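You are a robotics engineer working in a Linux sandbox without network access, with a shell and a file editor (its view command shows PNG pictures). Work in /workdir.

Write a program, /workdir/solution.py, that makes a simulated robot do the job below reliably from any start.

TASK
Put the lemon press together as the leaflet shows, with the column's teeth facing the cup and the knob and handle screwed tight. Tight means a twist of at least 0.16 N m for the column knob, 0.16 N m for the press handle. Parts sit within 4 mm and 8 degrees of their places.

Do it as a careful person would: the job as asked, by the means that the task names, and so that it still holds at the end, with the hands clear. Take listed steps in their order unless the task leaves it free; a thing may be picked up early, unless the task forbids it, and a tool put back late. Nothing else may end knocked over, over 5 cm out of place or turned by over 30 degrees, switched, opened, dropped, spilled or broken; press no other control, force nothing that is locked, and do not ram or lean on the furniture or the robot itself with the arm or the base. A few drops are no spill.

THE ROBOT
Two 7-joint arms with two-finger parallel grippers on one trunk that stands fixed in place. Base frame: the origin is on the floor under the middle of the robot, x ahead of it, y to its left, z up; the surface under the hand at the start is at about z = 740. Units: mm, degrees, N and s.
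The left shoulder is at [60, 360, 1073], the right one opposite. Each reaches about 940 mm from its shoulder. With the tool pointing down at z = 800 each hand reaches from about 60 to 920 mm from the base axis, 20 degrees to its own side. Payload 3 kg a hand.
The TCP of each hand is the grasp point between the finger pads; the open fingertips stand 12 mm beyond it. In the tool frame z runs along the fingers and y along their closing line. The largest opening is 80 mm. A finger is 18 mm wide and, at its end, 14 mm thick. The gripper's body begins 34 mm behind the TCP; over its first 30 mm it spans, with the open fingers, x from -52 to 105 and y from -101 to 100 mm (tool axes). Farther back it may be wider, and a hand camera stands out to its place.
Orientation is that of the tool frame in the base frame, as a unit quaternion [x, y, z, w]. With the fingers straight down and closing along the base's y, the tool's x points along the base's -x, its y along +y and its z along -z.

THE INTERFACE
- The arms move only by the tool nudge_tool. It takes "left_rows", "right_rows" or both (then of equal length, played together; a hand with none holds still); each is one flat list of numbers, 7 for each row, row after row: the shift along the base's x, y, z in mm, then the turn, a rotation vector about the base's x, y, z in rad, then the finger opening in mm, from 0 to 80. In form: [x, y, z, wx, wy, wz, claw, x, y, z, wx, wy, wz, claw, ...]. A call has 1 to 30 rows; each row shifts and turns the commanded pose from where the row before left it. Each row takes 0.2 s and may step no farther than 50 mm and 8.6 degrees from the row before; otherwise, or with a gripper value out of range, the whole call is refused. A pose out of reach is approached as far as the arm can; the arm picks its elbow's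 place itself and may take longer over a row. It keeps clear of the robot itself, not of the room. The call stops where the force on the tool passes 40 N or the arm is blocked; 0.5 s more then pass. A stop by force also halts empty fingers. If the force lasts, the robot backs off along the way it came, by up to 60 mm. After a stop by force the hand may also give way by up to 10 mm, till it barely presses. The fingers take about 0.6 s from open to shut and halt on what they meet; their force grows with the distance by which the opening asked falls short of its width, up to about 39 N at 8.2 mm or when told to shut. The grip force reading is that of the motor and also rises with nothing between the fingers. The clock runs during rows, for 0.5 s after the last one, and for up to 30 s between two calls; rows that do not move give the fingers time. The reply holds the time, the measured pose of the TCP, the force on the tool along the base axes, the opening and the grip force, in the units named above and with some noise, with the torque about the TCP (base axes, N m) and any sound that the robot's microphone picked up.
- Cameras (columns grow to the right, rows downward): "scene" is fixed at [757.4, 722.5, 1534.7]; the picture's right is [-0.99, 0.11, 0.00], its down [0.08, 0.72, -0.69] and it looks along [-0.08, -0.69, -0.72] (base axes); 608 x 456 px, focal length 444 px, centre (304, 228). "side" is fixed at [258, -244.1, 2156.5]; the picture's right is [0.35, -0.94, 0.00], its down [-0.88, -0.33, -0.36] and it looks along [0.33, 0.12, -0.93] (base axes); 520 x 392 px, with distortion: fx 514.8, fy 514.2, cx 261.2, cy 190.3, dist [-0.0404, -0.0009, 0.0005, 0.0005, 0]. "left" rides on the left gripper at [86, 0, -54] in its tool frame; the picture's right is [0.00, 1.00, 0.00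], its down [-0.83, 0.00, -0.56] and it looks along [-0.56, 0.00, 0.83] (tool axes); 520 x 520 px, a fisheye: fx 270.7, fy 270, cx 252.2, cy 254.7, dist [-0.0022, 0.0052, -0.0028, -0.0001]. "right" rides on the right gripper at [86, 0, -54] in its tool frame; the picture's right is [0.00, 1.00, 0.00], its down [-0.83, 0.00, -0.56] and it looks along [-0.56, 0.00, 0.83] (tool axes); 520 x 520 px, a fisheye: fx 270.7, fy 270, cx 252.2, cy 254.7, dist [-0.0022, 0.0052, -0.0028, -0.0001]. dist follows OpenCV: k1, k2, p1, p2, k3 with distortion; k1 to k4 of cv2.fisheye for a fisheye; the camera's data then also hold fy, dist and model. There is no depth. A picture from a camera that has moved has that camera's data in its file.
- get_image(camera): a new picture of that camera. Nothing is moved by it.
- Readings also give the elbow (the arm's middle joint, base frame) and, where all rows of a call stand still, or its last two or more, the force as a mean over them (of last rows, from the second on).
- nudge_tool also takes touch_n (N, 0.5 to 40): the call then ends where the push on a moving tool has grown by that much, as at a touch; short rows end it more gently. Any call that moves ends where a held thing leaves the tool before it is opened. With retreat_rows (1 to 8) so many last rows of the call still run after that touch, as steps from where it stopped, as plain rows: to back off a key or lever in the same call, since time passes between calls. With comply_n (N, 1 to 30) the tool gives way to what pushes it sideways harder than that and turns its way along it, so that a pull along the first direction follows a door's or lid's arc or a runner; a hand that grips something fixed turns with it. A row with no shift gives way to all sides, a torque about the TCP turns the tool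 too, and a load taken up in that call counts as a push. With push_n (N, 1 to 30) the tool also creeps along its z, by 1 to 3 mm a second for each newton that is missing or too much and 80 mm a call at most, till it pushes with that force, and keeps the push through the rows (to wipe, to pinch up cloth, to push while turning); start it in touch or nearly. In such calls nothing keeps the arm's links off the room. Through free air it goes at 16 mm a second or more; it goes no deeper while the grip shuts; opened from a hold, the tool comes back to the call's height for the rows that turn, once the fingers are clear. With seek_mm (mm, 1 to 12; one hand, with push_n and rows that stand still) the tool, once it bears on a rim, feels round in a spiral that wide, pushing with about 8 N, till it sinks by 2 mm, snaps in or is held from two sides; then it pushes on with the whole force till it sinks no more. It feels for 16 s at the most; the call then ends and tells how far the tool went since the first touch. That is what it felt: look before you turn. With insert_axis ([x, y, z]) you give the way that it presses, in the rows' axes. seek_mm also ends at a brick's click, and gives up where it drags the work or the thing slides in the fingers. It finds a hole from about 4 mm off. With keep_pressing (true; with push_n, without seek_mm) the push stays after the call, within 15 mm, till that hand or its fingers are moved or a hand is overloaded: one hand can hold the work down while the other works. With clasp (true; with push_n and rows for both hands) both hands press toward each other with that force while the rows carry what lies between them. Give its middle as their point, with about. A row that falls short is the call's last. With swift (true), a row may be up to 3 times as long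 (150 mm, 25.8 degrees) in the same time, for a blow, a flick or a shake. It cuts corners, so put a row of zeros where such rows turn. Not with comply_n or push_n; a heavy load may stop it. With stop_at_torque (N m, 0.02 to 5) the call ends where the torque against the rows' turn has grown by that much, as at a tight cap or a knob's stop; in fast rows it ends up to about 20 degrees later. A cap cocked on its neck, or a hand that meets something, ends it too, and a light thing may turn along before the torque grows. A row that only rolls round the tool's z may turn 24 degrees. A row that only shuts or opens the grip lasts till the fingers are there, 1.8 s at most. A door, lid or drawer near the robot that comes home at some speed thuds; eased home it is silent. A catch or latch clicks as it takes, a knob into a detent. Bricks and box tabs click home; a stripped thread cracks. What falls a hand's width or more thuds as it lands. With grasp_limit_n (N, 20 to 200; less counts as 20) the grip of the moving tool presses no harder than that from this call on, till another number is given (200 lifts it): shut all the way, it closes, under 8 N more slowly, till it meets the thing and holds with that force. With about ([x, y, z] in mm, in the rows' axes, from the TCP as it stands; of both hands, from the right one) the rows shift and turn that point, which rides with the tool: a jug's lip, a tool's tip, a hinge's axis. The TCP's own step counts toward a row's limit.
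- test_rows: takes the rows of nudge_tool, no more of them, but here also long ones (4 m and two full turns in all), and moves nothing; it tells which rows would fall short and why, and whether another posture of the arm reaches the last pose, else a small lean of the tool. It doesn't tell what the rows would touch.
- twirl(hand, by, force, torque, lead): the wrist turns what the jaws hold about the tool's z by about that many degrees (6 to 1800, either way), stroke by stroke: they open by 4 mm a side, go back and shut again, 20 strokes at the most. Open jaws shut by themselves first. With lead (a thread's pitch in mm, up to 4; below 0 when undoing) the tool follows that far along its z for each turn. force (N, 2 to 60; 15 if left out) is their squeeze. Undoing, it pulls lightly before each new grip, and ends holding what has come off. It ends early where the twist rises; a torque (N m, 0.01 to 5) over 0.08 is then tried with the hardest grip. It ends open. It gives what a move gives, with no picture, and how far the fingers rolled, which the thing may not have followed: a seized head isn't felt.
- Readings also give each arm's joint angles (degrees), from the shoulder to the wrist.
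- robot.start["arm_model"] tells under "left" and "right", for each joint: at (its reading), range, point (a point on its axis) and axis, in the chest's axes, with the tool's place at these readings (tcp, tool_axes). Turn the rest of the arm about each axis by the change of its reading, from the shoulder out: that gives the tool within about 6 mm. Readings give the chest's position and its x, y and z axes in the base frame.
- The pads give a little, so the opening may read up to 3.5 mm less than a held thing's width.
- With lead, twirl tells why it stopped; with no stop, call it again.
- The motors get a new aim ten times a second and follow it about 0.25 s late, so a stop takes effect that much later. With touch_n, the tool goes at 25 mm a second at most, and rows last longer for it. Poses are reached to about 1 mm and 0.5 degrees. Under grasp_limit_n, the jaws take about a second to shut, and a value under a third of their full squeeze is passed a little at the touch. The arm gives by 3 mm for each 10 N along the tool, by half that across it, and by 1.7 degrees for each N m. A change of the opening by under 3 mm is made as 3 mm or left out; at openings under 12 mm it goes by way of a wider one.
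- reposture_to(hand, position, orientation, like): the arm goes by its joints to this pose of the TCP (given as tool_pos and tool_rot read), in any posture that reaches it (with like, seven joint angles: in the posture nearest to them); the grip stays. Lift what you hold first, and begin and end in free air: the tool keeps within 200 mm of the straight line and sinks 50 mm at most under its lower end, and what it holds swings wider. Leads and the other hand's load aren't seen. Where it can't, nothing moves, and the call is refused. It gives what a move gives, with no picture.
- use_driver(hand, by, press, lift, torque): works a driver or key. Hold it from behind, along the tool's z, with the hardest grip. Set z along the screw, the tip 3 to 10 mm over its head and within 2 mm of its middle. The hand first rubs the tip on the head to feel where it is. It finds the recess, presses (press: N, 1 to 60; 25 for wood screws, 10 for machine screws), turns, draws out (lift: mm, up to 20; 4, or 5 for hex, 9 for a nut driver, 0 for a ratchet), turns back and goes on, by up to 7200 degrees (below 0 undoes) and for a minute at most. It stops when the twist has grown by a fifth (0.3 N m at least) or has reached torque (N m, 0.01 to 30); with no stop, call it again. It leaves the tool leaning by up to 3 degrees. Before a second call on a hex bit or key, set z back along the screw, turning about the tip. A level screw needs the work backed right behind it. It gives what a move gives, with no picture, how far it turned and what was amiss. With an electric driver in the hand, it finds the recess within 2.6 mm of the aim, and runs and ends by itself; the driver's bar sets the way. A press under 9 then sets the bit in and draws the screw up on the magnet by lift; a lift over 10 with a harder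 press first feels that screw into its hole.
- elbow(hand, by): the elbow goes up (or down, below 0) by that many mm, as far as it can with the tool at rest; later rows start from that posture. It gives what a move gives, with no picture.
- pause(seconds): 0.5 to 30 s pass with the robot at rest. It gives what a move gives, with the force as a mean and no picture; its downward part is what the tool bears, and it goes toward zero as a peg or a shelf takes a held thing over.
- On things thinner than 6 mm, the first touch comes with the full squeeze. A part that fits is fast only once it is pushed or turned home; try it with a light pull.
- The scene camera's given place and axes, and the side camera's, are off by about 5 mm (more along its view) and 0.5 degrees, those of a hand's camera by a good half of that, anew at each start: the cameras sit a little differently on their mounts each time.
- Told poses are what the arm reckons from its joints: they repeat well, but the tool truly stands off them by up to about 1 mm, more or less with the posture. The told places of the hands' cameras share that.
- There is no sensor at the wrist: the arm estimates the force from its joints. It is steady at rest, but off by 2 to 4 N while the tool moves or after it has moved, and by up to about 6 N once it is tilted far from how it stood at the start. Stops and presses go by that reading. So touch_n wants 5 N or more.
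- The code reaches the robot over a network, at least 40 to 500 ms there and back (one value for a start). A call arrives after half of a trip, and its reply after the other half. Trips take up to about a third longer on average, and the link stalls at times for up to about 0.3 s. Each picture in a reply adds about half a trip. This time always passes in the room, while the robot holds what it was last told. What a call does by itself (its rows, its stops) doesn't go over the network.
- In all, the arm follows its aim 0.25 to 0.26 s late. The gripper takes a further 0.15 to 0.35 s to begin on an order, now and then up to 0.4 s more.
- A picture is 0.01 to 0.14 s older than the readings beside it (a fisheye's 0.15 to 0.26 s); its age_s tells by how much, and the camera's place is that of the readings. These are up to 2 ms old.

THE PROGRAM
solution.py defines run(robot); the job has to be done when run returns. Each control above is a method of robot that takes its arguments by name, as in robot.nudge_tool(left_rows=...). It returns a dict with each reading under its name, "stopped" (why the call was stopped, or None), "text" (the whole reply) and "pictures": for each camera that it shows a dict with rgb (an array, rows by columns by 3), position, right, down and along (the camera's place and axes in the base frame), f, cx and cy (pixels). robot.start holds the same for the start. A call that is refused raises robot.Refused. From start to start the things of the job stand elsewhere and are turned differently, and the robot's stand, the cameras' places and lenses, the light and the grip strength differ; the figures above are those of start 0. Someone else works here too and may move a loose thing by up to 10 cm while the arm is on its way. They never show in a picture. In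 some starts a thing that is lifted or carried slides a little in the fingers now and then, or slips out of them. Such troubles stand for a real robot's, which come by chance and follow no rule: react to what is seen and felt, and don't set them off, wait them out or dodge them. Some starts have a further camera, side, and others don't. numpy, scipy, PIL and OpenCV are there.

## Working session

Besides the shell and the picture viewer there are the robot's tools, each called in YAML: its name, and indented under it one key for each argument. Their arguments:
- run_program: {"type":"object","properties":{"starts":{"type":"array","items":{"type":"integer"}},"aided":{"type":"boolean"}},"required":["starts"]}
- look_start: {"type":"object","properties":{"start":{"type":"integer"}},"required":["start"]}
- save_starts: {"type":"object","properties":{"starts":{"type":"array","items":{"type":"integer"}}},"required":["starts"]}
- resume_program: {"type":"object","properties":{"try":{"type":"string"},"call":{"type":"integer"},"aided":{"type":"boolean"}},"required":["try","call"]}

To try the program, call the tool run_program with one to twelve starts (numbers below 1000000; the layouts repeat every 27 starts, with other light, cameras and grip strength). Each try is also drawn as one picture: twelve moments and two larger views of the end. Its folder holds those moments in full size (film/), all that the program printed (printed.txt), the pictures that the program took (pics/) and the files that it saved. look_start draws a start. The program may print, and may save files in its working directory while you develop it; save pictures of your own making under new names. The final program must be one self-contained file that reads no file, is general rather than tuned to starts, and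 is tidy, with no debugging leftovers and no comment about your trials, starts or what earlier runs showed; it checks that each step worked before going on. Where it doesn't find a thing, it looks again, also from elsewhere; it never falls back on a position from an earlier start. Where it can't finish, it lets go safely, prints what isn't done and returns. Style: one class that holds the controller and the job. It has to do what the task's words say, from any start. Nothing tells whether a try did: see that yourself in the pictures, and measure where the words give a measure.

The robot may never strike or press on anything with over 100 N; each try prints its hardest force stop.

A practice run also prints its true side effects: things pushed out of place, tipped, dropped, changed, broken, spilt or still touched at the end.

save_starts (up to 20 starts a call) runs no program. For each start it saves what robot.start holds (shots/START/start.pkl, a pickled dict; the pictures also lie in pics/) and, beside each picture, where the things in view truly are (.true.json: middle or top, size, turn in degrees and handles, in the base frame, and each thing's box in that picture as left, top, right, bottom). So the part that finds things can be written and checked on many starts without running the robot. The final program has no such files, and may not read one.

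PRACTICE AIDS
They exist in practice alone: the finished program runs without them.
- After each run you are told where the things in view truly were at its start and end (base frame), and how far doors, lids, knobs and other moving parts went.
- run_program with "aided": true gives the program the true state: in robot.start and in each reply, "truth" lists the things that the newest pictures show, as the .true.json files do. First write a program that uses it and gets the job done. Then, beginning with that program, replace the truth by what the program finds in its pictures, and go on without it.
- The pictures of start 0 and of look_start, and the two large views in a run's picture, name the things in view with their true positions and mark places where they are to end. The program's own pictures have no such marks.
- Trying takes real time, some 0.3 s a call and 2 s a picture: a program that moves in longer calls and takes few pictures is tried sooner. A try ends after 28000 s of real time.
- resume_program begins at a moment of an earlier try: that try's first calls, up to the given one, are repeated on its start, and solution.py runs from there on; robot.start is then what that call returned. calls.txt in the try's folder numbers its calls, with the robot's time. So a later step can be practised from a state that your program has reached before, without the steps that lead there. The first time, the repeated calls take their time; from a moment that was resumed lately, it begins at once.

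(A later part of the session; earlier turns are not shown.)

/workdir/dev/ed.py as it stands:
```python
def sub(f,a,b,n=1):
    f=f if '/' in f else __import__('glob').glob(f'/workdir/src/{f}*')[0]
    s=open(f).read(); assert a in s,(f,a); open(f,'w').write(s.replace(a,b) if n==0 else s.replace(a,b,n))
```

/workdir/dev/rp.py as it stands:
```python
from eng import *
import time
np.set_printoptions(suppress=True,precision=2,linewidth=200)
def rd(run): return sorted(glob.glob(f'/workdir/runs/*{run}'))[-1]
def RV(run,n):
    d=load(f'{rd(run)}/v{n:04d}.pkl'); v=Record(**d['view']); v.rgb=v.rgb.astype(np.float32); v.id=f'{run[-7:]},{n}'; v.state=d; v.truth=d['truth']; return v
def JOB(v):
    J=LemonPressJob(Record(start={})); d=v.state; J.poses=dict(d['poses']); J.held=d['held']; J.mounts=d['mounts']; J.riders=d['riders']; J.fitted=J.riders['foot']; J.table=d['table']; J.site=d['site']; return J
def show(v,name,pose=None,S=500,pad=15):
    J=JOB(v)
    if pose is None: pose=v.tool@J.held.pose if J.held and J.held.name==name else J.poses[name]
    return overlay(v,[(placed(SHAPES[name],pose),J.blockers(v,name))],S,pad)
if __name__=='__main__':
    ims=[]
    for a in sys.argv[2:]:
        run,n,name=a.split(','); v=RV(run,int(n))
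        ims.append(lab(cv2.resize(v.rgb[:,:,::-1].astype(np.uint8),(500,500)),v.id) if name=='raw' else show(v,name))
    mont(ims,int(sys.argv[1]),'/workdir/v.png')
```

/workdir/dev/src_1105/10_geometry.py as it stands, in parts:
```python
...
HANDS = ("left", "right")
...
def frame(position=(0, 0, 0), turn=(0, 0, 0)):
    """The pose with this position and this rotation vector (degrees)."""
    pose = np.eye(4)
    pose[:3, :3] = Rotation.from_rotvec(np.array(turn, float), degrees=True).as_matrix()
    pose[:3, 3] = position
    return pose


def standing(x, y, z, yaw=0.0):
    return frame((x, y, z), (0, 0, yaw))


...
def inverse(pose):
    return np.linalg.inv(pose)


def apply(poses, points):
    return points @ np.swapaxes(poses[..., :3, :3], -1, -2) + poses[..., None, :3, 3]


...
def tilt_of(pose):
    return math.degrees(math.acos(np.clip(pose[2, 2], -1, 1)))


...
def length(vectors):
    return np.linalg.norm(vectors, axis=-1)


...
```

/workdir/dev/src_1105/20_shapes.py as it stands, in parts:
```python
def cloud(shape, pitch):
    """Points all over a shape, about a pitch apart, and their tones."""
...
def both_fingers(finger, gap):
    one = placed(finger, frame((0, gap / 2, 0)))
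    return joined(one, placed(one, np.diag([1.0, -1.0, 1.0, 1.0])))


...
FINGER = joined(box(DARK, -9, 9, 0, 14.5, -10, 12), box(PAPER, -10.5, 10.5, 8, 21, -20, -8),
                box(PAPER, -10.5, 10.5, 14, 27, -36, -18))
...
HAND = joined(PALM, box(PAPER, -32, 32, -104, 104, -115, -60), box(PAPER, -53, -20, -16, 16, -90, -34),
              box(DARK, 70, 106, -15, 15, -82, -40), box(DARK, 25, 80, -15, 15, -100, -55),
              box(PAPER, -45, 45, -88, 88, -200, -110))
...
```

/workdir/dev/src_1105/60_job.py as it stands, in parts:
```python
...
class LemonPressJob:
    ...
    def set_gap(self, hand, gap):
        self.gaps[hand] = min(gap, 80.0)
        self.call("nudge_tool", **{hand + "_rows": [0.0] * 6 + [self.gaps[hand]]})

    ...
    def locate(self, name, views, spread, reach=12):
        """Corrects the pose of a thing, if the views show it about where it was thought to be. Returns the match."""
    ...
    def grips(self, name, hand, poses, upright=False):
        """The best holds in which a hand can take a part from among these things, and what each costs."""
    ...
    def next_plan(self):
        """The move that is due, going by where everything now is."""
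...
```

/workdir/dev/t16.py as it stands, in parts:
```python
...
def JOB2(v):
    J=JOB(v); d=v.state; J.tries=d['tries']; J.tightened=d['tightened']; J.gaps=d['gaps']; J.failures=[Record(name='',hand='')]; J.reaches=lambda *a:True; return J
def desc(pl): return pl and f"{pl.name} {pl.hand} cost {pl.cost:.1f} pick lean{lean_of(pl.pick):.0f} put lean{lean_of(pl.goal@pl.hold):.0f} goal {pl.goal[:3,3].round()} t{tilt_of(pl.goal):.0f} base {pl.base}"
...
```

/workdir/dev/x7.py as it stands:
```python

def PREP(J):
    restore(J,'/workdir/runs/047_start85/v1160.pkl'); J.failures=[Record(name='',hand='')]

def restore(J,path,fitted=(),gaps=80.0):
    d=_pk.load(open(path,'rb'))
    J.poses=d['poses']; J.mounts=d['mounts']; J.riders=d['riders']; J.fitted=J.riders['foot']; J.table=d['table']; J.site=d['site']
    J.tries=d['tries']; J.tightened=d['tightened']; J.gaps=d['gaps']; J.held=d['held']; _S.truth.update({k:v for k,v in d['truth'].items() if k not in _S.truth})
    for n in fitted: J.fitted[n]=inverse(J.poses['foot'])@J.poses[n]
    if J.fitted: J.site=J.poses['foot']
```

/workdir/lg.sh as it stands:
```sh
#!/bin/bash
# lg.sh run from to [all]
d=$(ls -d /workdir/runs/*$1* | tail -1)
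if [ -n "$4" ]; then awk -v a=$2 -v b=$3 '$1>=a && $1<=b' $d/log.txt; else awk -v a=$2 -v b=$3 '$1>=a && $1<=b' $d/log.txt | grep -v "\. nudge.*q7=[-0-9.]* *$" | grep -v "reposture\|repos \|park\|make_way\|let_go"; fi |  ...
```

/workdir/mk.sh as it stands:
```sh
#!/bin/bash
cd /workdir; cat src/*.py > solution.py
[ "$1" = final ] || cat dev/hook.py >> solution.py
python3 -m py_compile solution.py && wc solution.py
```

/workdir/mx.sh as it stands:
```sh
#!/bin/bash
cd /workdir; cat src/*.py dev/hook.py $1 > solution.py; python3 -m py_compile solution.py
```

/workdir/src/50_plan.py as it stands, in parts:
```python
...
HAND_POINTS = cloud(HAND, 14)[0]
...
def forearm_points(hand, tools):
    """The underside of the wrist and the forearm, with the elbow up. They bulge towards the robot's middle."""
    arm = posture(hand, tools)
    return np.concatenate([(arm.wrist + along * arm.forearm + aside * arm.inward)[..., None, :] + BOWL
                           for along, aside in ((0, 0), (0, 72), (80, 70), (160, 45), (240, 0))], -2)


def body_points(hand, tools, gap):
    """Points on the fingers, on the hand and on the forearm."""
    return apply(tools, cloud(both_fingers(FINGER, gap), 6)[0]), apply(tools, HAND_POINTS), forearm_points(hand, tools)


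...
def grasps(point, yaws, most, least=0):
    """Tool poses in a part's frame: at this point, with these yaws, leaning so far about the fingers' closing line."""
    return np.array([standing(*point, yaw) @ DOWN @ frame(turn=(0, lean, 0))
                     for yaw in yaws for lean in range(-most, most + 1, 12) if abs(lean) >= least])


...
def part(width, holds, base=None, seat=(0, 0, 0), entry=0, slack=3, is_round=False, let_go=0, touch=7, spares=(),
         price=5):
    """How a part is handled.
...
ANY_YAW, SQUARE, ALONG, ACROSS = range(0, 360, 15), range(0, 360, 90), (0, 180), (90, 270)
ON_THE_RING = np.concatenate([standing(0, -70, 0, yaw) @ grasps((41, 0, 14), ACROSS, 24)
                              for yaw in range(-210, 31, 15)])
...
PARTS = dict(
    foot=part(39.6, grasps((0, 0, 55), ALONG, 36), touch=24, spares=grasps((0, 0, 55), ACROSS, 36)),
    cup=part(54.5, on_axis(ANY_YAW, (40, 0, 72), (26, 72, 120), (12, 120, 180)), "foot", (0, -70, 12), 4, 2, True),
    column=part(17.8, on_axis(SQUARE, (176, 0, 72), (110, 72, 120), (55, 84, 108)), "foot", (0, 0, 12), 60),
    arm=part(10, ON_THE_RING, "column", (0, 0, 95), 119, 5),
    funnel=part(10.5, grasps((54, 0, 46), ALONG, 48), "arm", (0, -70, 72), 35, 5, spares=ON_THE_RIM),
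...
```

```bash
cd /workdir; ls runs | tail -15; W=200 ./lg.sh 056_start177 300 400 | head -70
```

```text
055_start171
055_start172
055_start173
056_start174
056_start175
056_start176
056_start177
056_start178
056_start179
056_start180
056_start181
056_start182
056_start183
056_start184
056_start185
 301 535.8 fit m0.62 s0.57 d[0.3 0.5 0.7] r[ 0.7 -0.2 0.2]
 301 535.8 locate column [v291 v293 v295 v297 v299] [1.50 1.50 2 2] 16 = 0.62 (702.4,68.5,753.0 y-40.4 t0.2) ERR(0.2,0.2,1.0 y1) truetilt 0 z752.0
 301 535.8 > take_stock [v291 v293 v295 v297 v299]
 301 535.8 < take_stock = None cup column
 301 535.8 < carry_out = None 
 301 535.8 hindrances arm = [] 
 302 535.8 feasible [<arm left cost 1.1 goal(702.3,68.3,836.0 y-40.4 t0.2) hold(39.6,-80.6,14.0 y-105.0 t0.0)> = <arm left cost 1.1 goal(702.3,68.3,836.0 y-40.4 t0.2) hold(39.6,-80.6,14.0 y-105.0 t0.0
 302 535.8 next_plan = <arm left cost 1.1 goal(702.3,68.3,836.0 y-40.4 t0.2) hold(39.6,-80.6,14.0 y-105.0 t0.0)> 
 302 535.8 > carry_out <arm left cost 1.1 goal(702.3,68.3,836.0 y-40.4 t0.2) hold(39.6,-80.6,14.0 y-105.0 t0.0)>
 302 535.8 > grasp <arm left cost 1.1 goal(702.3,68.3,836.0 y-40.4 t0.2) hold(39.6,-80.6,14.0 y-105.0 t0.0)>
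 304 540.5 > watch v304
 304 540.5 fit m0.86 s0.05 d[-0. -3.5 0.1] r[ 0. -0. -0.3]
 304 540.5 fit m0.92 s0.47 d[-0.8 0.3 0. ] r[ 0. -0. 0.]
 304 540.5 fit m0.74 s0.82 d[ 0.6 0.1 -0.2] r[-0. 0. 0.2]
 304 540.5 fit m0.82 s0.16 d[ 0.3 0. -0. ] r[ 0. -0. 0.]
 304 540.5 fit m0.00 s0.00 d[-0. 0. 0.] r[ 0. -0. 0.]
 304 540.5 < watch = None 
 305 540.5 fit m0.77 s0.82 d[ 0.3 0.3 -0.4] r[-0. 0.3 0.3]
 305 540.5 locate arm [v305] [4 0.30 0.30 3] 20 = 0.77 (621.4,271.2,740.5 y101.4 t0.3) ERR(-0.5,0.1,0.4 y0) truetilt 0 z740.0
 308 546.0 . nudge l (692.6,326.3,754.1 y-3.7 t0.4) g31.8/0 F[-2.0, 0.9, 0.5] T[0.03, -0.24, 0.09] q7=1.3 {'touch_n': 8} 
 309 547.5 < grasp = None 
 309 547.5 > lift <arm left cost 1.1 goal(702.3,68.3,836.0 y-40.4 t0.2) hold(39.6,-80.6,14.0 y-105.0 t0.0)>
 311 549.2 fit m0.32 s0.58 d[0.3 0.2 1.6] r[-0.5 -3.1 0.3]
 311 549.2 fit m0.68 s0.65 d[0.5 0.3 1.3] r[-0.7 -8.3 -0.6]
 311 549.2 locate_held [v311] = None inhand [ 64.5 -59.3 25.4] world(624.8,271.4,750.8 y102.1 t8.1) ERR(0.5,-0.4,1.2 y0) truetilt 8 z747.0
 311 549.2 < lift = None 
 311 549.2 > lower <arm left cost 1.1 goal(702.3,68.3,836.0 y-40.4 t0.2) hold(39.6,-80.6,14.0 y-105.0 t0.0)>
 313 554.2 . nudge l (671.3,171.4,872.9 y-76.7 t4.2) g0.0/17 F[-0.8, 1.6, -0.6] T[-0.04, -0.24, 0.21] q7=-47.9 STOP row 12 (left hand): the held thing left the tool; the commanded pose is now the meas
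 314 555.9 . pause l (671.3,170.9,872.5 y-76.6 t4.2) g0.0/17 F[-0.9, 1.7, -0.4] T[0.0, -0.14, 0.07] q7=-47.7 {'seconds': 1} 
 318 561.0 !! the arm slipped out of the fingers
 320 565.2 > survey 0
 352 615.7 fit m0.69 s0.41 d[ 0.5 -0.1 0.2] r[-0. 0. 0.1]
 352 615.7 locate leaflet [v340 v350 v343 v347] [6 0.30 0.01 4] 18 = 0.69 (983.8,-181.0,741.5 y-90.1 t0.0) ERR(0.6,-1.0,1.5 y-0) truetilt 0 z740.0
 352 615.7 fit m0.57 s0.54 d[-0.4 0.4 0.2] r[-0. -0. 0.3]
 352 615.7 locate foot [v345 v350 v347 v328] [6 0.30 0.01 4] 18 = 0.57 (701.7,68.8,740.5 y-40.2 t0.6) ERR(-1.0,0.6,-0.0 y-0) truetilt 0 z740.0
 352 615.7 fit m0.81 s0.91 d[-0.3 0.1 -0.1] r[0. 0. 0.]
 352 615.7 locate block [v326 v324 v322 v345] [6 0.30 0.01 4] 18 = 0.81 (805.1,329.1,740.9 y-90.1 t0.0) ERR(0.1,-0.9,0.9 y-0) truetilt 0 z740.0
 352 615.7 fit m0.79 s0.55 d[-0. -0.2 -0. ] r[ 0. -0. -0.1]
 352 615.7 locate head [v324 v322 v326 v345] [6 0.30 0.01 4] 18 = 0.79 (681.2,449.3,740.9 y179.9 t0.0) ERR(1.1,0.1,0.9 y-0) truetilt 0 z740.0
 352 615.7 fit m0.82 s0.75 d[0.1 0.6 0.1] r[0. 0. 0.]
 352 615.7 locate strainer [v350 v340 v337 v343] [6 0.30 0.01 4] 18 = 0.82 (773.6,-233.8,741.0 y-0.0 t0.0) ERR(-0.4,1.3,1.0 y-13) truetilt 0 z740.0
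 352 615.7 fit m0.72 s0.56 d[0.3 0.2 0.1] r[-0. -0. -0.1]
 352 615.7 fit m0.72 s0.57 d[-0. -0.1 0.1] r[-0.1 -0. -0.1]
 352 615.7 locate funnel [v337 v334 v340 v350] [6 0.30 0.01 4] 18 = 0.72 (631.8,-297.7,740.2 y36.7 t1.0) ERR(-0.3,0.5,0.0 y-0) truetilt 0 z740.0
 352 615.7 fit m0.64 s0.84 d[-3.8 -9.2 -0.1] r[ 0. -0. 0.]
 352 615.7 locate spring [v345 v347 v328 v350] [6 0.30 0.01 4] 18 = 0.64 (647.8,152.7,740.4 y0.0 t0.0) ERR(-0.2,0.7,1.9 y21) truetilt 0 z740.0
 352 615.7 fit m0.73 s1.00 d[-0.6 0.2 0. ] r[ 0. 0. -0.]
 352 615.7 locate knob [v345 v347 v328 v350] [6 0.30 0.01 4] 18 = 0.73 (591.9,116.1,740.4 y-0.0 t0.0) ERR(-0.1,1.1,0.4 y21) truetilt 0 z740.0
 352 615.7 find_on_press arm [v345 v350 v347 v328] = m0.24 s0.76(701.2,69.2,833.2 y-41.2 t0.8) 
 352 615.7 locate arm [v345 v322 v328 v347] [2 0.30 0.01 2] 4 = 0.73 (615.2,203.9,745.2 y21.5 t10.9) ERR(-0.5,0.1,5.1 y-0) truetilt 11 z736.0
 352 615.7 search arm [arr arr] [v322 v324 v326 v328 v334 v337 v340 v343] = None (615.2,203.9,745.2 y21.5 t10.9) ERR(-0.5,0.1,5.1 y-0) truetilt 11 z736.0 cpu102
 352 615.7 > take_stock [v345 v350 v347 v328]
 352 615.7 < take_stock = None cup column
 352 615.7 < survey = None cpu110
 352 615.7 feasible [] = None 
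 352 615.7 hindrances arm = [spring] 
 352 615.7 feasible [] = None 
 352 615.7 feasible [] = None 
 352 615.7 feasible [] = None 
 352 615.7 next_plan = None cpu9
 352 615.7 > survey 1
 384 695.9 fit m0.70 s0.39 d[-0.6 0.4 -0. ] r[ 0. 0. -0.2]
 384 695.9 locate leaflet [v382 v372 v379 v375] [6 0.30 0.01 4] 18 = 0.70 (984.2,-180.4,741.5 y-90.3 t0.0) ERR(1.0,-0.4,1.5 y-0) truetilt 0 z740.0
 384 695.9 fit m0.58 s0.54 d[ 0. 0.4 -0. ] r[ 0. 0. -0.4]
 384 695.9 locate foot [v377 v382 v379 v360] [6 0.30 0.01 4] 18 = 0.58 (702.0,69.1,740.5 y-40.6 t0.6) ERR(-1.0,1.1,-0.0 y-1) truetilt 0 z740.0
 384 695.9 fit m0.79 s0.91 d[ 0.1 -0.1 -0.1] r[ 0. 0. -0.1]
 384 695.9 locate block [v358 v377 v360 v356] [6 0.30 0.01 4] 18 = 0.79 (805.0,329.1,740.7 y-90.2 t0.0) ERR(0.0,-0.9,0.7 y-0) truetilt 0 z740.0
 384 695.9 fit m0.80 s0.55 d[ 0.2 -0.1 -0. ] r[0. 0. 0.2]
 384 695.9 locate head [v356 v358 v354 v377] [6 0.30 0.01 4] 18 = 0.80 (681.1,449.4,740.9 y-179.9 t0.0) ERR(0.8,0.2,0.9 y0) truetilt 0 z740.0
 384 695.9 fit m0.81 s0.75 d[ 0.5 -0.2 0. ] r[0. 0. 0.]
```

```bash
cd /workdir; cat dev/ed.py; cat > /tmp/e1.py <<'EOF'
import sys; sys.path.insert(0,'/workdir/dev')
from ed import sub
sub('50','''HAND_POINTS = cloud(HAND, 14)[0]
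''','''HAND_POINTS = cloud(HAND, 14)[0]
FINGER_POINTS = cloud(both_fingers(FINGER, 12), 6)[0]
''')
sub('50','''def body_points(hand, tools, gap):
    """Points on the fingers, on the hand and on the forearm."""
    return apply(tools, cloud(both_fingers(FINGER, gap), 6)[0]), apply(tools, HAND_POINTS), forearm_points(hand, tools)
''','''def body_points(hand, tools, gaps):
    """Points on the fingers, on the hand and on the forearm."""
    fingers = FINGER_POINTS + np.sign(FINGER_POINTS) * [0, 0.5, 0] * (np.reshape(gaps, (-1, 1, 1)) - 12)
    return apply(tools, fingers), apply(tools, HAND_POINTS), forearm_points(hand, tools)
''')
sub('50','''    return Record(width=width, opening=min(80, width + 22), holds=np.array([*holds, *spares]), base=base, entry=entry,
                  prices=np.repeat([0, price], [len(holds), len(spares)]), seat=frame(seat), slack=slack,
                  touch=touch, is_round=is_round, let_go=let_go)
''','''    return Record(width=width, holds=np.array([*holds, *spares]), base=base, entry=entry, seat=frame(seat), slack=slack,
                  prices=np.repeat([0, price], [len(holds), len(spares)]), touch=touch, is_round=is_round,
                  let_go=let_go)
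''')
sub('50','''    arm=part(10, ON_THE_RING, "column", (0, 0, 95), 119, 5),
''','''    arm=part(10, ON_THE_RING, "column", (0, 0, 95), 119, 5, spares=grasps((0, 0, 16), ACROSS, 48), price=8),
''')
sub('50','''def spins(name, pitch):
''','''def width_at(name, holds):
    """How wide a part is between the fingers: the arm is wider at its sleeve than at its ring."""
    return np.where((name == "arm") & (length(holds[..., :2, 3]) < 20), 35.6, PARTS[name].width)


def opening_for(name, holds):
    return np.minimum(width_at(name, holds) + 22, 80)


def spins(name, pitch):
''')
sub('60','''        groups = body_points(hand, picks[usable], spec.opening)
''','''        holds = inverse(poses[name]) @ picks[usable]
        groups = body_points(hand, picks[usable], opening_for(name, holds))
''')
sub('60','''        return inverse(poses[name]) @ picks[usable][best], cost[best]
''','''        return holds[best], cost[best]
''')
sub('60','''body_points(hand, puts[best], spec.width + 8), heights)''','''body_points(hand, puts[best], width_at(name, holds[best[1]]) + 8), heights)''')
sub('60','''        name, hand, spec = plan.name, plan.hand, PARTS[plan.name]
        self.gaps[hand] = spec.opening
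''','''        name, hand = plan.name, plan.hand
        self.gaps[hand] = opening = float(opening_for(name, plan.hold))
''')
sub('60','''- spec.width) > 4:
            self.set_gap(hand, spec.opening)
''','''- width_at(name, plan.hold)) > 4:
            self.set_gap(hand, opening)
''')
EOF
python3 /tmp/e1.py; grep -n "\.opening" src/* dev/hook.py; ./mk.sh; awk 'length>120' src/*
cat > dev/t80.py <<'EOF'
from t16 import *
for n in (350,382):
    v=RV('056_start177',n); J=JOB2(v)
    d=RV('056_start177',382).state
    print(n,sorted(J.poses))
    if 'arm' not in J.poses: continue
    for h in HANDS:
        H,c=J.grips('arm',h,J.poses); print(h,c[:5].round(1),[x[:3,3].round() for x in H[:3]], [ (x[:3,1]).round(2) for x in H[:3]])
    t0=time.time(); print(desc(J.next_plan()),time.time()-t0)
EOF
cd dev; OMP_NUM_THREADS=1 python3 t80.py
```

```text
def sub(f,a,b,n=1):
    f=f if '/' in f else __import__('glob').glob(f'/workdir/src/{f}*')[0]
    s=open(f).read(); assert a in s,(f,a); open(f,'w').write(s.replace(a,b) if n==0 else s.replace(a,b,n))
 1726 10966 92633 solution.py
350 ['block', 'column', 'cup', 'foot', 'funnel', 'handle', 'head', 'knob', 'leaflet', 'spring', 'strainer']
382 ['block', 'column', 'cup', 'foot', 'funnel', 'handle', 'head', 'knob', 'leaflet', 'spring', 'strainer']
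```

```bash
cd /workdir/dev; OMP_NUM_THREADS=1 timeout 500 python3 t16.py 056_start177 arm 322 324 326 328 334 337 340 343 345 347 350
```

```text
119s {'name': 'ring arm', 'centre': [635.0, 161.0, 764.0], 'size': [92.0, 134.0, 26.0], 'yaw': 22.0, 'tilt': 11, 'foot_top_z': [736.0, 791.0]}
0.73 [632. 166. 760.] [0.07 0.18 0.98]
0.73 [632. 166. 759.] [0.07 0.18 0.98]
0.72 [632. 166. 760.] [0.07 0.17 0.98]
0.72 [632. 166. 760.] [0.08 0.17 0.98]
0.71 [632. 165. 759.] [0.08 0.15 0.99]
0.59 [640. 167. 759.] [0.07 0.17 0.98]
spring left cost 9.9 pick lean0 put lean0 goal [680. 300. 740.] t0 base None 5s
```

```bash
cd /workdir/dev; cat > t80.py <<'EOF'
from t16 import *
v=RV('056_start177',382); J=JOB2(v)
p=standing(615.2,203.9,745.2,21.5)
ax=np.array([0.07,0.18,0.98]); ax/=np.linalg.norm(ax)
r=Rotation.align_vectors([ax],[[0,0,1]])[0].as_matrix()
p[:3,:3]=r@p[:3,:3]
J.poses['arm']=p
J.locate('arm',[RV('056_start177',n) for n in (345,322,328,347)],(2,2,2,2),8); print(J.poses['arm'][:3,3],tilt_of(J.poses['arm']), J.poses['spring'][:3,3])
for nm in ('arm','spring'):
  for h in HANDS:
    H,c=J.grips(nm,h,J.poses); print(nm,h,c[:5].round(1),[x[:3,3].round() for x in H[:3]], [ (x[:3,1]).round(2) for x in H[:3]])
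t0=time.time(); print(desc(J.next_plan()),time.time()-t0)
EOF
OMP_NUM_THREADS=1 python3 t80.py
```

```text
[615.26 203.9  745.07] 10.971737855274284 [647.8  152.69 740.37]
arm left [8.2 8.3 8.5 9.1] [array([ 0.,  0., 16.]), array([ 0.,  0., 16.]), array([ 0.,  0., 16.])] [array([ 1., -0.,  0.]), array([ 1., -0.,  0.]), array([ 1., -0.,  0.])]
arm right [] [] []
spring left [] [] []
spring right [] [] []
arm left cost 12.6 pick lean11 put lean0 goal [655. 350. 740.] t0 base None 1.828484296798706
```

```bash
cd /workdir; sed -n 315,325p runs/056_start177/calls.txt | cut -c1-160; sed 's#047_start85/v1160#056_start177/v0322#' dev/x7.py > dev/x8.py; cat dev/x8.py | head -4; grep -n "PREP" -B3 -A6 dev/hook.py; ./mx.sh dev/x8.py
```

```text
315 556.8 s nudge_tool
316 557.8 s nudge_tool
317 559.1 s nudge_tool
318 561.0 s nudge_tool
319 562.7 s nudge_tool
320 565.2 s reposture_to
321 567.6 s nudge_tool
322 567.8 s get_image
323 570.2 s nudge_tool
324 570.4 s get_image
325 573.2 s nudge_tool

def PREP(J):
    restore(J,'/workdir/runs/056_start177/v0322.pkl'); J.failures=[Record(name='',hand='')]

105-LemonPressJob.look=_l
106-def run(robot):
107-    J=_S.job=LemonPressJob(_Robot(robot)); t0=_time.time()
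108:    if 'PREP' in globals(): PREP(J)
109-    try: J.run()
110-    except Exception: print(_tb.format_exc()[-900:])
111-    bad=_S.short
112-    print(f"calls {_S.n} wall {_time.time()-t0:.0f}s",' | '.join(bad)[:700])
```

resume_program:
  try: "056_start177"
  call: 320
  aided: true

```text
start 177: the program ran to its end; ended at 2018 s after 786 calls; force stops 1, the hardest at 40 N; side effects: none; picture: runs/057_start177/film.png
truly, at the start (base frame, mm): press foot middle [912.0, 135.0, 776.0], turned 94.0 degrees; juice cup middle [802.0, 472.0, 766.0], turned 58.0 degrees; toothed column middle [805.0, 365.0, 847.0], turned 0.0 degrees; ring arm middle [670.0, 281.0, 753.0], turned 101.0 degrees; juice funnel middle [641.0, -291.0, 764.0], turned 37.0 degrees; strainer cone middle [774.0, -235.0, 758.0], turned 13.0 degrees; return spring middle [652.0, 162.0, 758.0], turned -12.0 degrees; press head middle [716.0, -31.0, 763.0], turned -164.0 degrees; column knob middle [593.0, 116.0, 750.0], turned -21.0 degrees; press handle middle [805.0, 290.0, 833.0], turned -90.0 degrees; drying block middle [805.0, 330.0, 764.0], turned -90.0 degrees
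truly, at the end (base frame, mm): press foot middle [673.0, 34.0, 776.0], turned -40.0 degrees; juice cup middle [658.0, 15.0, 778.0], turned -13.0 degrees; toothed column middle [703.0, 68.0, 853.0], turned -41.0 degrees; ring arm middle [670.0, 31.0, 848.0], turned -41.0 degrees; juice funnel middle [664.0, 9.0, 837.0], turned -41.0 degrees; strainer cone middle [655.0, 16.0, 868.0], turned 31.0 degrees; return spring middle [702.0, 68.0, 880.0], turned -32.0 degrees; press head middle [681.0, 30.0, 920.0], turned -42.0 degrees; column knob middle [703.0, 68.0, 952.0], turned 12.0 degrees; press handle middle [732.0, 38.0, 991.0], turned -117.0 degrees
Looking again: the head slipped out of the fingers.
Looking again: the head slipped out of the fingers.
Looking again: the head slipped out of the fingers.
The press is put together.
calls 786 wall 1235s aside:arm | !!@245 | !!@295 | !!@345
```

```bash
cd /workdir; W=220 ./lg.sh 057_start177 0 420 | grep -E "carry_out <|!!|STOP|locate_held|search" | cut -c1-230 | head -70
```

```text
 32 616.8 search arm [arr arr] [v2 v4 v6 v8 v14 v17 v20 v23] = None (615.4,203.6,745.2 y21.7 t10.8) ERR(-0.2,-0.2,5.1 y-0) truetilt 11 z736.0 cpu96
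 33 616.8 > carry_out <arm left cost 13.0 goal(655.0,350.0,740.0 y0.0 t0.0) hold(-0.0,0.0,16.0 y-90.0 t0.0)>
 43 661.0 locate_held [v43] = None inhand [-0.2 -0. 15.8] world(615.0,203.2,767.0 y21.9 t10.8) ERR(0.6,-0.6,4.9 y1) truetilt 11 z758.0
 47 666.6 locate_held [v47] = None inhand [ 0.3 -0. 15.7] world(655.3,351.4,772.7 y-0.4 t0.3) ERR(-0.1,-0.6,0.6 y-0) truetilt 0 z772.0
 49 670.5 . nudge l (655.5,350.0,756.8 y-89.7 t0.2) g36.0/22 F[-1.1, 0.3, -3.6] T[0.11, -0.12, 0.11] q7=-87.3 {'touch_n': 7} STOP row 8 (left hand): TOUCH
 51 672.2 locate_held [v51] = None inhand [ 0.6 -0. 15.5] world(655.5,350.7,741.3 y0.0 t0.1) ERR(-0.4,0.6,1.1 y0) truetilt 0 z740.0
 63 687.8 > carry_out <arm left cost 0.8 goal(702.6,68.6,836.1 y-40.2 t0.2) hold(-41.0,-70.0,14.0 y-90.0 t0.0)>
 72 701.0 locate_held [v72] = None inhand [69.1 41. 15.7] world(655.4,348.7,760.8 y-0.3 t1.4) ERR(0.2,-0.1,0.4 y-0) truetilt 1 z760.0
 79 710.8 locate_held [v75 v77 v79] = None inhand [67.2 41.4 26.4] world(702.5,67.0,960.0 y-40.8 t8.0) ERR(0.1,-0.6,1.6 y0) truetilt 8 z956.0
 100 744.9 > carry_out <funnel right cost 3.7 goal(657.2,15.5,812.1 y-40.9 t1.5) hold(54.0,0.0,46.0 y-0.0 t12.0)>
 114 762.9 locate_held [v114] = None inhand [44.1 0.1 57. ] world(631.3,-297.5,761.8 y36.8 t0.9) ERR(0.3,1.8,0.6 y-0) truetilt 0 z761.0
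 123 777.1 locate_held [v118 v120 v123] = None inhand [44.2 0.2 57. ] world(657.4,15.5,861.5 y-40.8 t1.3) ERR(-0.4,0.8,2.2 y0) truetilt 2 z859.0
 144 808.6 > carry_out <strainer right cost 3.4 goal(655.5,16.1,850.0 y19.9 t2.6) hold(0.0,-0.0,24.0 y-15.0 t12.0)>
 159 829.2 locate_held [v159] = None inhand [ 5.2 0. 22.2] world(773.2,-233.4,764.3 y0.1 t0.0) ERR(0.3,1.6,2.2 y-13) truetilt 0 z762.0
 168 841.9 locate_held [v163 v165 v168] = None inhand [ 5.2 0. 22.2] world(654.4,16.3,876.9 y20.1 t2.4) ERR(-1.0,0.7,2.4 y-13) truetilt 2 z873.0
 170 846.0 . nudge r (654.7,16.1,873.4 y4.0 t14.9) g36.0/22 F[-0.7, 0.4, 0.4] T[-0.1, -0.15, 0.16] q7=40.2 {'touch_n': 7} STOP row 7 (right hand): TOUCH
 189 872.0 > carry_out <spring left cost 2.5 goal(702.5,68.2,867.0 y-10.7 t0.3) hold(-0.0,-0.0,33.0 y-75.0 t36.0)>
 198 887.7 locate_held [v198] = None inhand [18.9 -0.1 26.9] world(648.7,150.8,762.2 y0.2 t0.3) ERR(-0.3,-1.1,1.6 y21) truetilt 0 z762.0
 205 896.5 locate_held [v201 v203 v205] = None inhand [18.7 -0.2 27.2] world(701.9,66.8,970.1 y-10.4 t1.8) ERR(0.5,-1.2,2.1 y22) truetilt 1 z969.0
 208 905.2 . nudge l (701.0,67.9,906.5 y-86.3 t35.4) g35.4/22 F[-0.5, 2.0, -0.6] T[-0.04, -0.1, 0.1] q7=-103.4 {'touch_n': 7} STOP row 25 (left hand): TOUCH
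 227 931.0 > carry_out <head left cost 1.8 goal(701.9,67.5,896.0 y-39.9 t0.3) hold(0.0,-36.0,37.0 y90.0 t0.0)>
 238 961.5 locate_held [v238] = None inhand [-35.5 -0. 37.7] world(681.2,450.2,762.2 y179.9 t0.5) ERR(0.2,-0.3,1.0 y-0) truetilt 0 z761.0
 240 964.5 . nudge l (683.6,443.0,837.4 y-77.1 t0.3) g0.0/18 F[-0.4, 1.1, -0.4] T[0.01, -0.05, 0.04] q7=-86.5 STOP row 3 (left hand): the held thing left the tool; the commanded pose is now the measured one 
 245 971.1 !! the head slipped out of the fingers
 280 1029.2 search head [arr arr] [v249 v251 v253 v255 v261 v264 v267 v270] = None (687.0,439.0,740.4 y-176.1 t0.0) ERR(1.0,0.1,0.4 y-0) truetilt 0 z740.0 cpu21
 281 1029.2 > carry_out <head left cost 2.2 goal(702.1,67.2,896.1 y-40.5 t0.3) hold(0.0,-36.0,37.0 y-90.0 t0.0)>
 289 1070.7 locate_held [v289] = None inhand [36. 0. 37.3] world(685.8,440.1,761.8 y-176.3 t0.8) ERR(0.9,0.9,0.6 y-0) truetilt 0 z761.0
 290 1072.3 . nudge l (683.3,476.3,837.8 y93.8 t0.4) g0.0/18 F[-0.8, 0.6, -0.5] T[0.03, -0.26, 0.09] q7=81.6 STOP row 3 (left hand): the held thing left the tool; the commanded pose is now the measured one 
 295 1079.0 !! the head slipped out of the fingers
 330 1134.9 search head [arr arr] [v299 v301 v303 v305 v311 v314 v317 v320] = None (696.7,447.6,740.1 y171.6 t0.0) ERR(0.9,0.3,0.1 y1) truetilt 0 z740.0 cpu24
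 331 1134.9 > carry_out <head left cost 4.2 goal(702.2,67.2,896.2 y-40.7 t0.3) hold(0.0,-36.0,37.0 y-90.0 t36.0)>
 340 1179.7 . nudge l (701.2,484.0,799.5 y81.5 t35.8) g0.0/18 F[0.1, 2.9, -1.1] T[-0.06, 0.04, 0.08] q7=43.1 STOP row 5 (left hand): the held thing left the tool; the commanded pose is now the measured one 
 345 1186.2 !! the head slipped out of the fingers
 380 1242.8 search head [arr arr] [v349 v351 v353 v355 v361 v364 v367 v370] = None (702.8,447.6,740.2 y169.7 t0.0) ERR(1.4,-0.7,0.2 y-0) truetilt 0 z740.0 cpu28
 381 1242.8 > carry_out <head left cost 4.8 goal(702.1,67.4,896.3 y-40.3 t0.3) hold(0.0,-36.0,37.0 y90.0 t0.0)>
 393 1289.4 locate_held [v393] = None inhand [-36.1 0.1 37.2] world(701.5,447.8,762.2 y169.2 t0.8) ERR(0.6,0.2,1.0 y0) truetilt 0 z761.0
 400 1301.6 locate_held [v396 v398 v400] = None inhand [-36.2 -0.2 36.7] world(702.1,67.0,969.0 y-40.7 t0.7) ERR(-0.0,0.4,1.8 y-1) truetilt 1 z966.0
 402 1307.8 . nudge l (679.2,39.6,935.0 y49.5 t0.6) g18.0/22 F[-1.2, 1.7, -1.6] T[-0.18, -0.1, 0.02] q7=68.7 {'touch_n': 7} STOP row 18 (left hand): TOUCH
 420 1335.2 > carry_out <knob left cost 3.5 goal(703.0,67.5,950.0 y34.4 t0.1) hold(0.0,0.0,16.0 y-30.0 t0.0)>
```

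View /workdir/runs/057_start177/film.png

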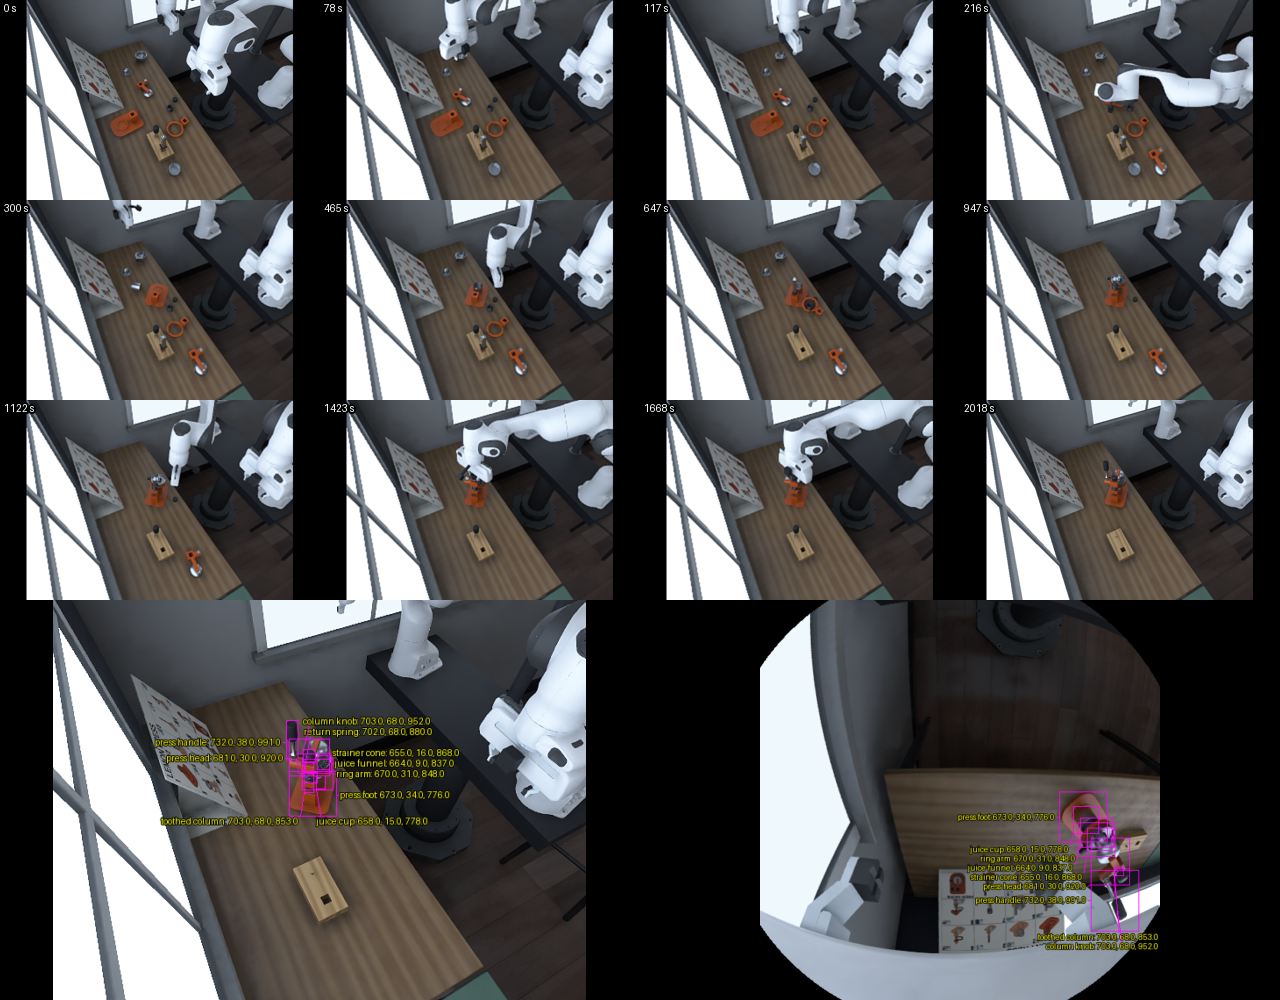

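```bash
cd /workdir; ./mk.sh final; cp -r src dev/src_1150; cp solution.py dev/final_058.py; awk 'length>120' solution.py; grep -n "open(\|truth\|pickle\|import\|print(" solution.py; python3 -m pyflakes solution.py 2>&1 | head; cat src/10_geometry.py
```

```text
 1614 10459 86083 solution.py
2:import contextlib
3:import itertools
4:import math
5:from collections import Counter
6:from types import SimpleNamespace as Record
8:import cv2
9:import numpy as np
10:from scipy.spatial import ConvexHull
11:from scipy.spatial.transform import Rotation
1587:                print(f"Looking again: {trouble}.")
1607:            print("The press is put together.")
1609:            print(f"Stopped: {trouble}. Not fitted: {', '.join(self.loose_parts())}.")
python3.13: No module named pyflakes
"""Assembles the lemon press with two arms, guided by the hand cameras and by touch."""
import contextlib
import itertools
import math
from collections import Counter
from types import SimpleNamespace as Record

import cv2
import numpy as np
from scipy.spatial import ConvexHull
from scipy.spatial.transform import Rotation

HANDS = ("left", "right")
TABLE = 740.0
DOWN = np.diag([-1.0, 1.0, -1.0, 1.0])


# ---------------------------------------------------------------- poses (4 x 4 matrices, mm)

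def frame(position=(0, 0, 0), turn=(0, 0, 0)):
    """The pose with this position and this rotation vector (degrees)."""
    pose = np.eye(4)
    pose[:3, :3] = Rotation.from_rotvec(np.array(turn, float), degrees=True).as_matrix()
    pose[:3, 3] = position
    return pose


def standing(x, y, z, yaw=0.0):
    return frame((x, y, z), (0, 0, yaw))


def spin(yaw):
    return standing(0, 0, 0, yaw)


def shifted(pose, x=0.0, y=0.0, z=0.0):
    return frame((x, y, z)) @ pose


def inverse(pose):
    return np.linalg.inv(pose)


def apply(poses, points):
    return points @ np.swapaxes(poses[..., :3, :3], -1, -2) + poses[..., None, :3, 3]


def turn_of(matrix):
    return Rotation.from_matrix(matrix[:3, :3]).as_rotvec(degrees=True)


def yaw_of(pose):
    return math.degrees(math.atan2(pose[1, 0] - pose[0, 1], pose[0, 0] + pose[1, 1]))


def tilt_of(pose):
    return math.degrees(math.acos(np.clip(pose[2, 2], -1, 1)))


def lean_of(tools):
    """How many degrees the fingers are from pointing straight down."""
    return np.degrees(np.arccos(np.clip(-tools[..., 2, 2], -1, 1)))


def wrapped(angle, period=360.0):
    return (angle + period / 2) % period - period / 2


def length(vectors):
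    return np.linalg.norm(vectors, axis=-1)


def dot(a, b):
    return np.sum(a * b, -1)


def ramp(values, low, high):
    return np.clip((values - low) / (high - low), 0, 1)


def unit(vectors):
    return vectors / (length(vectors)[..., None] + 1e-9)


# ---------------------------------------------------------------- shapes

ORANGE, DARK, STEEL, WOOD, PAPER, BARE = range(6)


def loft(tone, outlines):
    """The closed surface through a loop of outlines: its triangles, and its edges with both normals."""
    a = np.array(outlines, float)
    b, d = np.roll(a, -1, 1), np.roll(a, -1, 0)
    c = np.roll(b, -1, 0)
    normal = unit(np.cross(c - a, d - b))
    faces = np.stack([a, b, c, a, c, d], 2).reshape(-1, 3, 3)
    edges = np.stack([a, b, np.roll(normal, 1, 0), normal, a, d, np.roll(normal, 1, 1), normal], 2).reshape(-1, 4, 3)
    faces = faces[length(np.cross(faces[:, 1] - faces[:, 0], faces[:, 2] - faces[:, 0])) > 1e-3]
    edges = edges[(length(edges[:, 1] - edges[:, 0]) > 1e-3) & (np.sum(edges[:, 2] * edges[:, 3], 1) < 0.9999)]
    return Record(faces=faces, edges=edges, face_tones=np.full(len(faces), tone), edge_tones=np.full(len(edges), tone))


def turned(tone, profile, at=(0, 0), sides=32):
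    """A solid of revolution; the profile lists (radius, height), going up on the outside."""
    angle = np.arange(sides) * 2 * np.pi / sides
    circle = np.c_[np.cos(angle), np.sin(angle)]
    return loft(tone, [np.c_[at + r * circle, np.full(sides, z)] for r, z in profile])


def squared(tone, profile, at=(0, 0), longer=0.0, corners=None):
    """As turned, with outlines that are rectangles: (half width in x, height), longer in y."""
    angle = np.radians(np.arange(4)[:, None] * 90 + (np.linspace(0, 90, 6) if corners else 45))
    signs = np.array([[1, 1], [-1, 1], [-1, -1], [1, -1]])[:, None]
    arcs = np.stack([np.cos(angle), np.sin(angle)], -1)
    outlines = []
    for half, z in profile:
        radii = np.minimum(np.broadcast_to(corners or 0.0, 4), half)[:, None, None]
        points = (signs * ([half, half + longer * (half > 0)] - radii) + radii * arcs).reshape(-1, 2)
        outlines.append(np.c_[at + points, np.full(len(points), z)])
    return loft(tone, outlines)


def prism(tone, outline, bottom, top):
    """An upright prism on a convex outline that runs anticlockwise."""
    outline = np.array(outline, float)
    middle = outline * 0 + outline.mean(0)
    levels = (middle, bottom), (outline, bottom), (outline, top), (middle, top)
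    return loft(tone, [np.c_[points, np.full(len(points), z)] for points, z in levels])


def box(tone, x0, x1, y0, y1, z0, z1):
    return prism(tone, [(x0, y0), (x1, y0), (x1, y1), (x0, y1)], z0, z1)


def placed(shape, pose):
    faces, edges = apply(pose, shape.faces), shape.edges @ pose[:3, :3].T
    edges[:, :2] += pose[:3, 3]
    return Record(**{**vars(shape), "faces": faces if np.linalg.det(pose) > 0 else faces[:, ::-1], "edges": edges})


def joined(*shapes):
    return Record(**{key: np.concatenate([vars(shape)[key] for shape in shapes]) for key in vars(shapes[0])})


def wire(*paths):
    """A shape that is nothing but lines through these points."""
    ends = np.concatenate([np.stack([path[:-1], path[1:]], 1) for path in paths])
    edges = np.concatenate([ends, np.broadcast_to([[1, 0, 0], [-1, 0, 0]], ends.shape)], 1)
    return Record(faces=np.zeros((0, 3, 3)), face_tones=np.zeros(0, int),
                  edges=edges, edge_tones=np.full(len(edges), PAPER))
```

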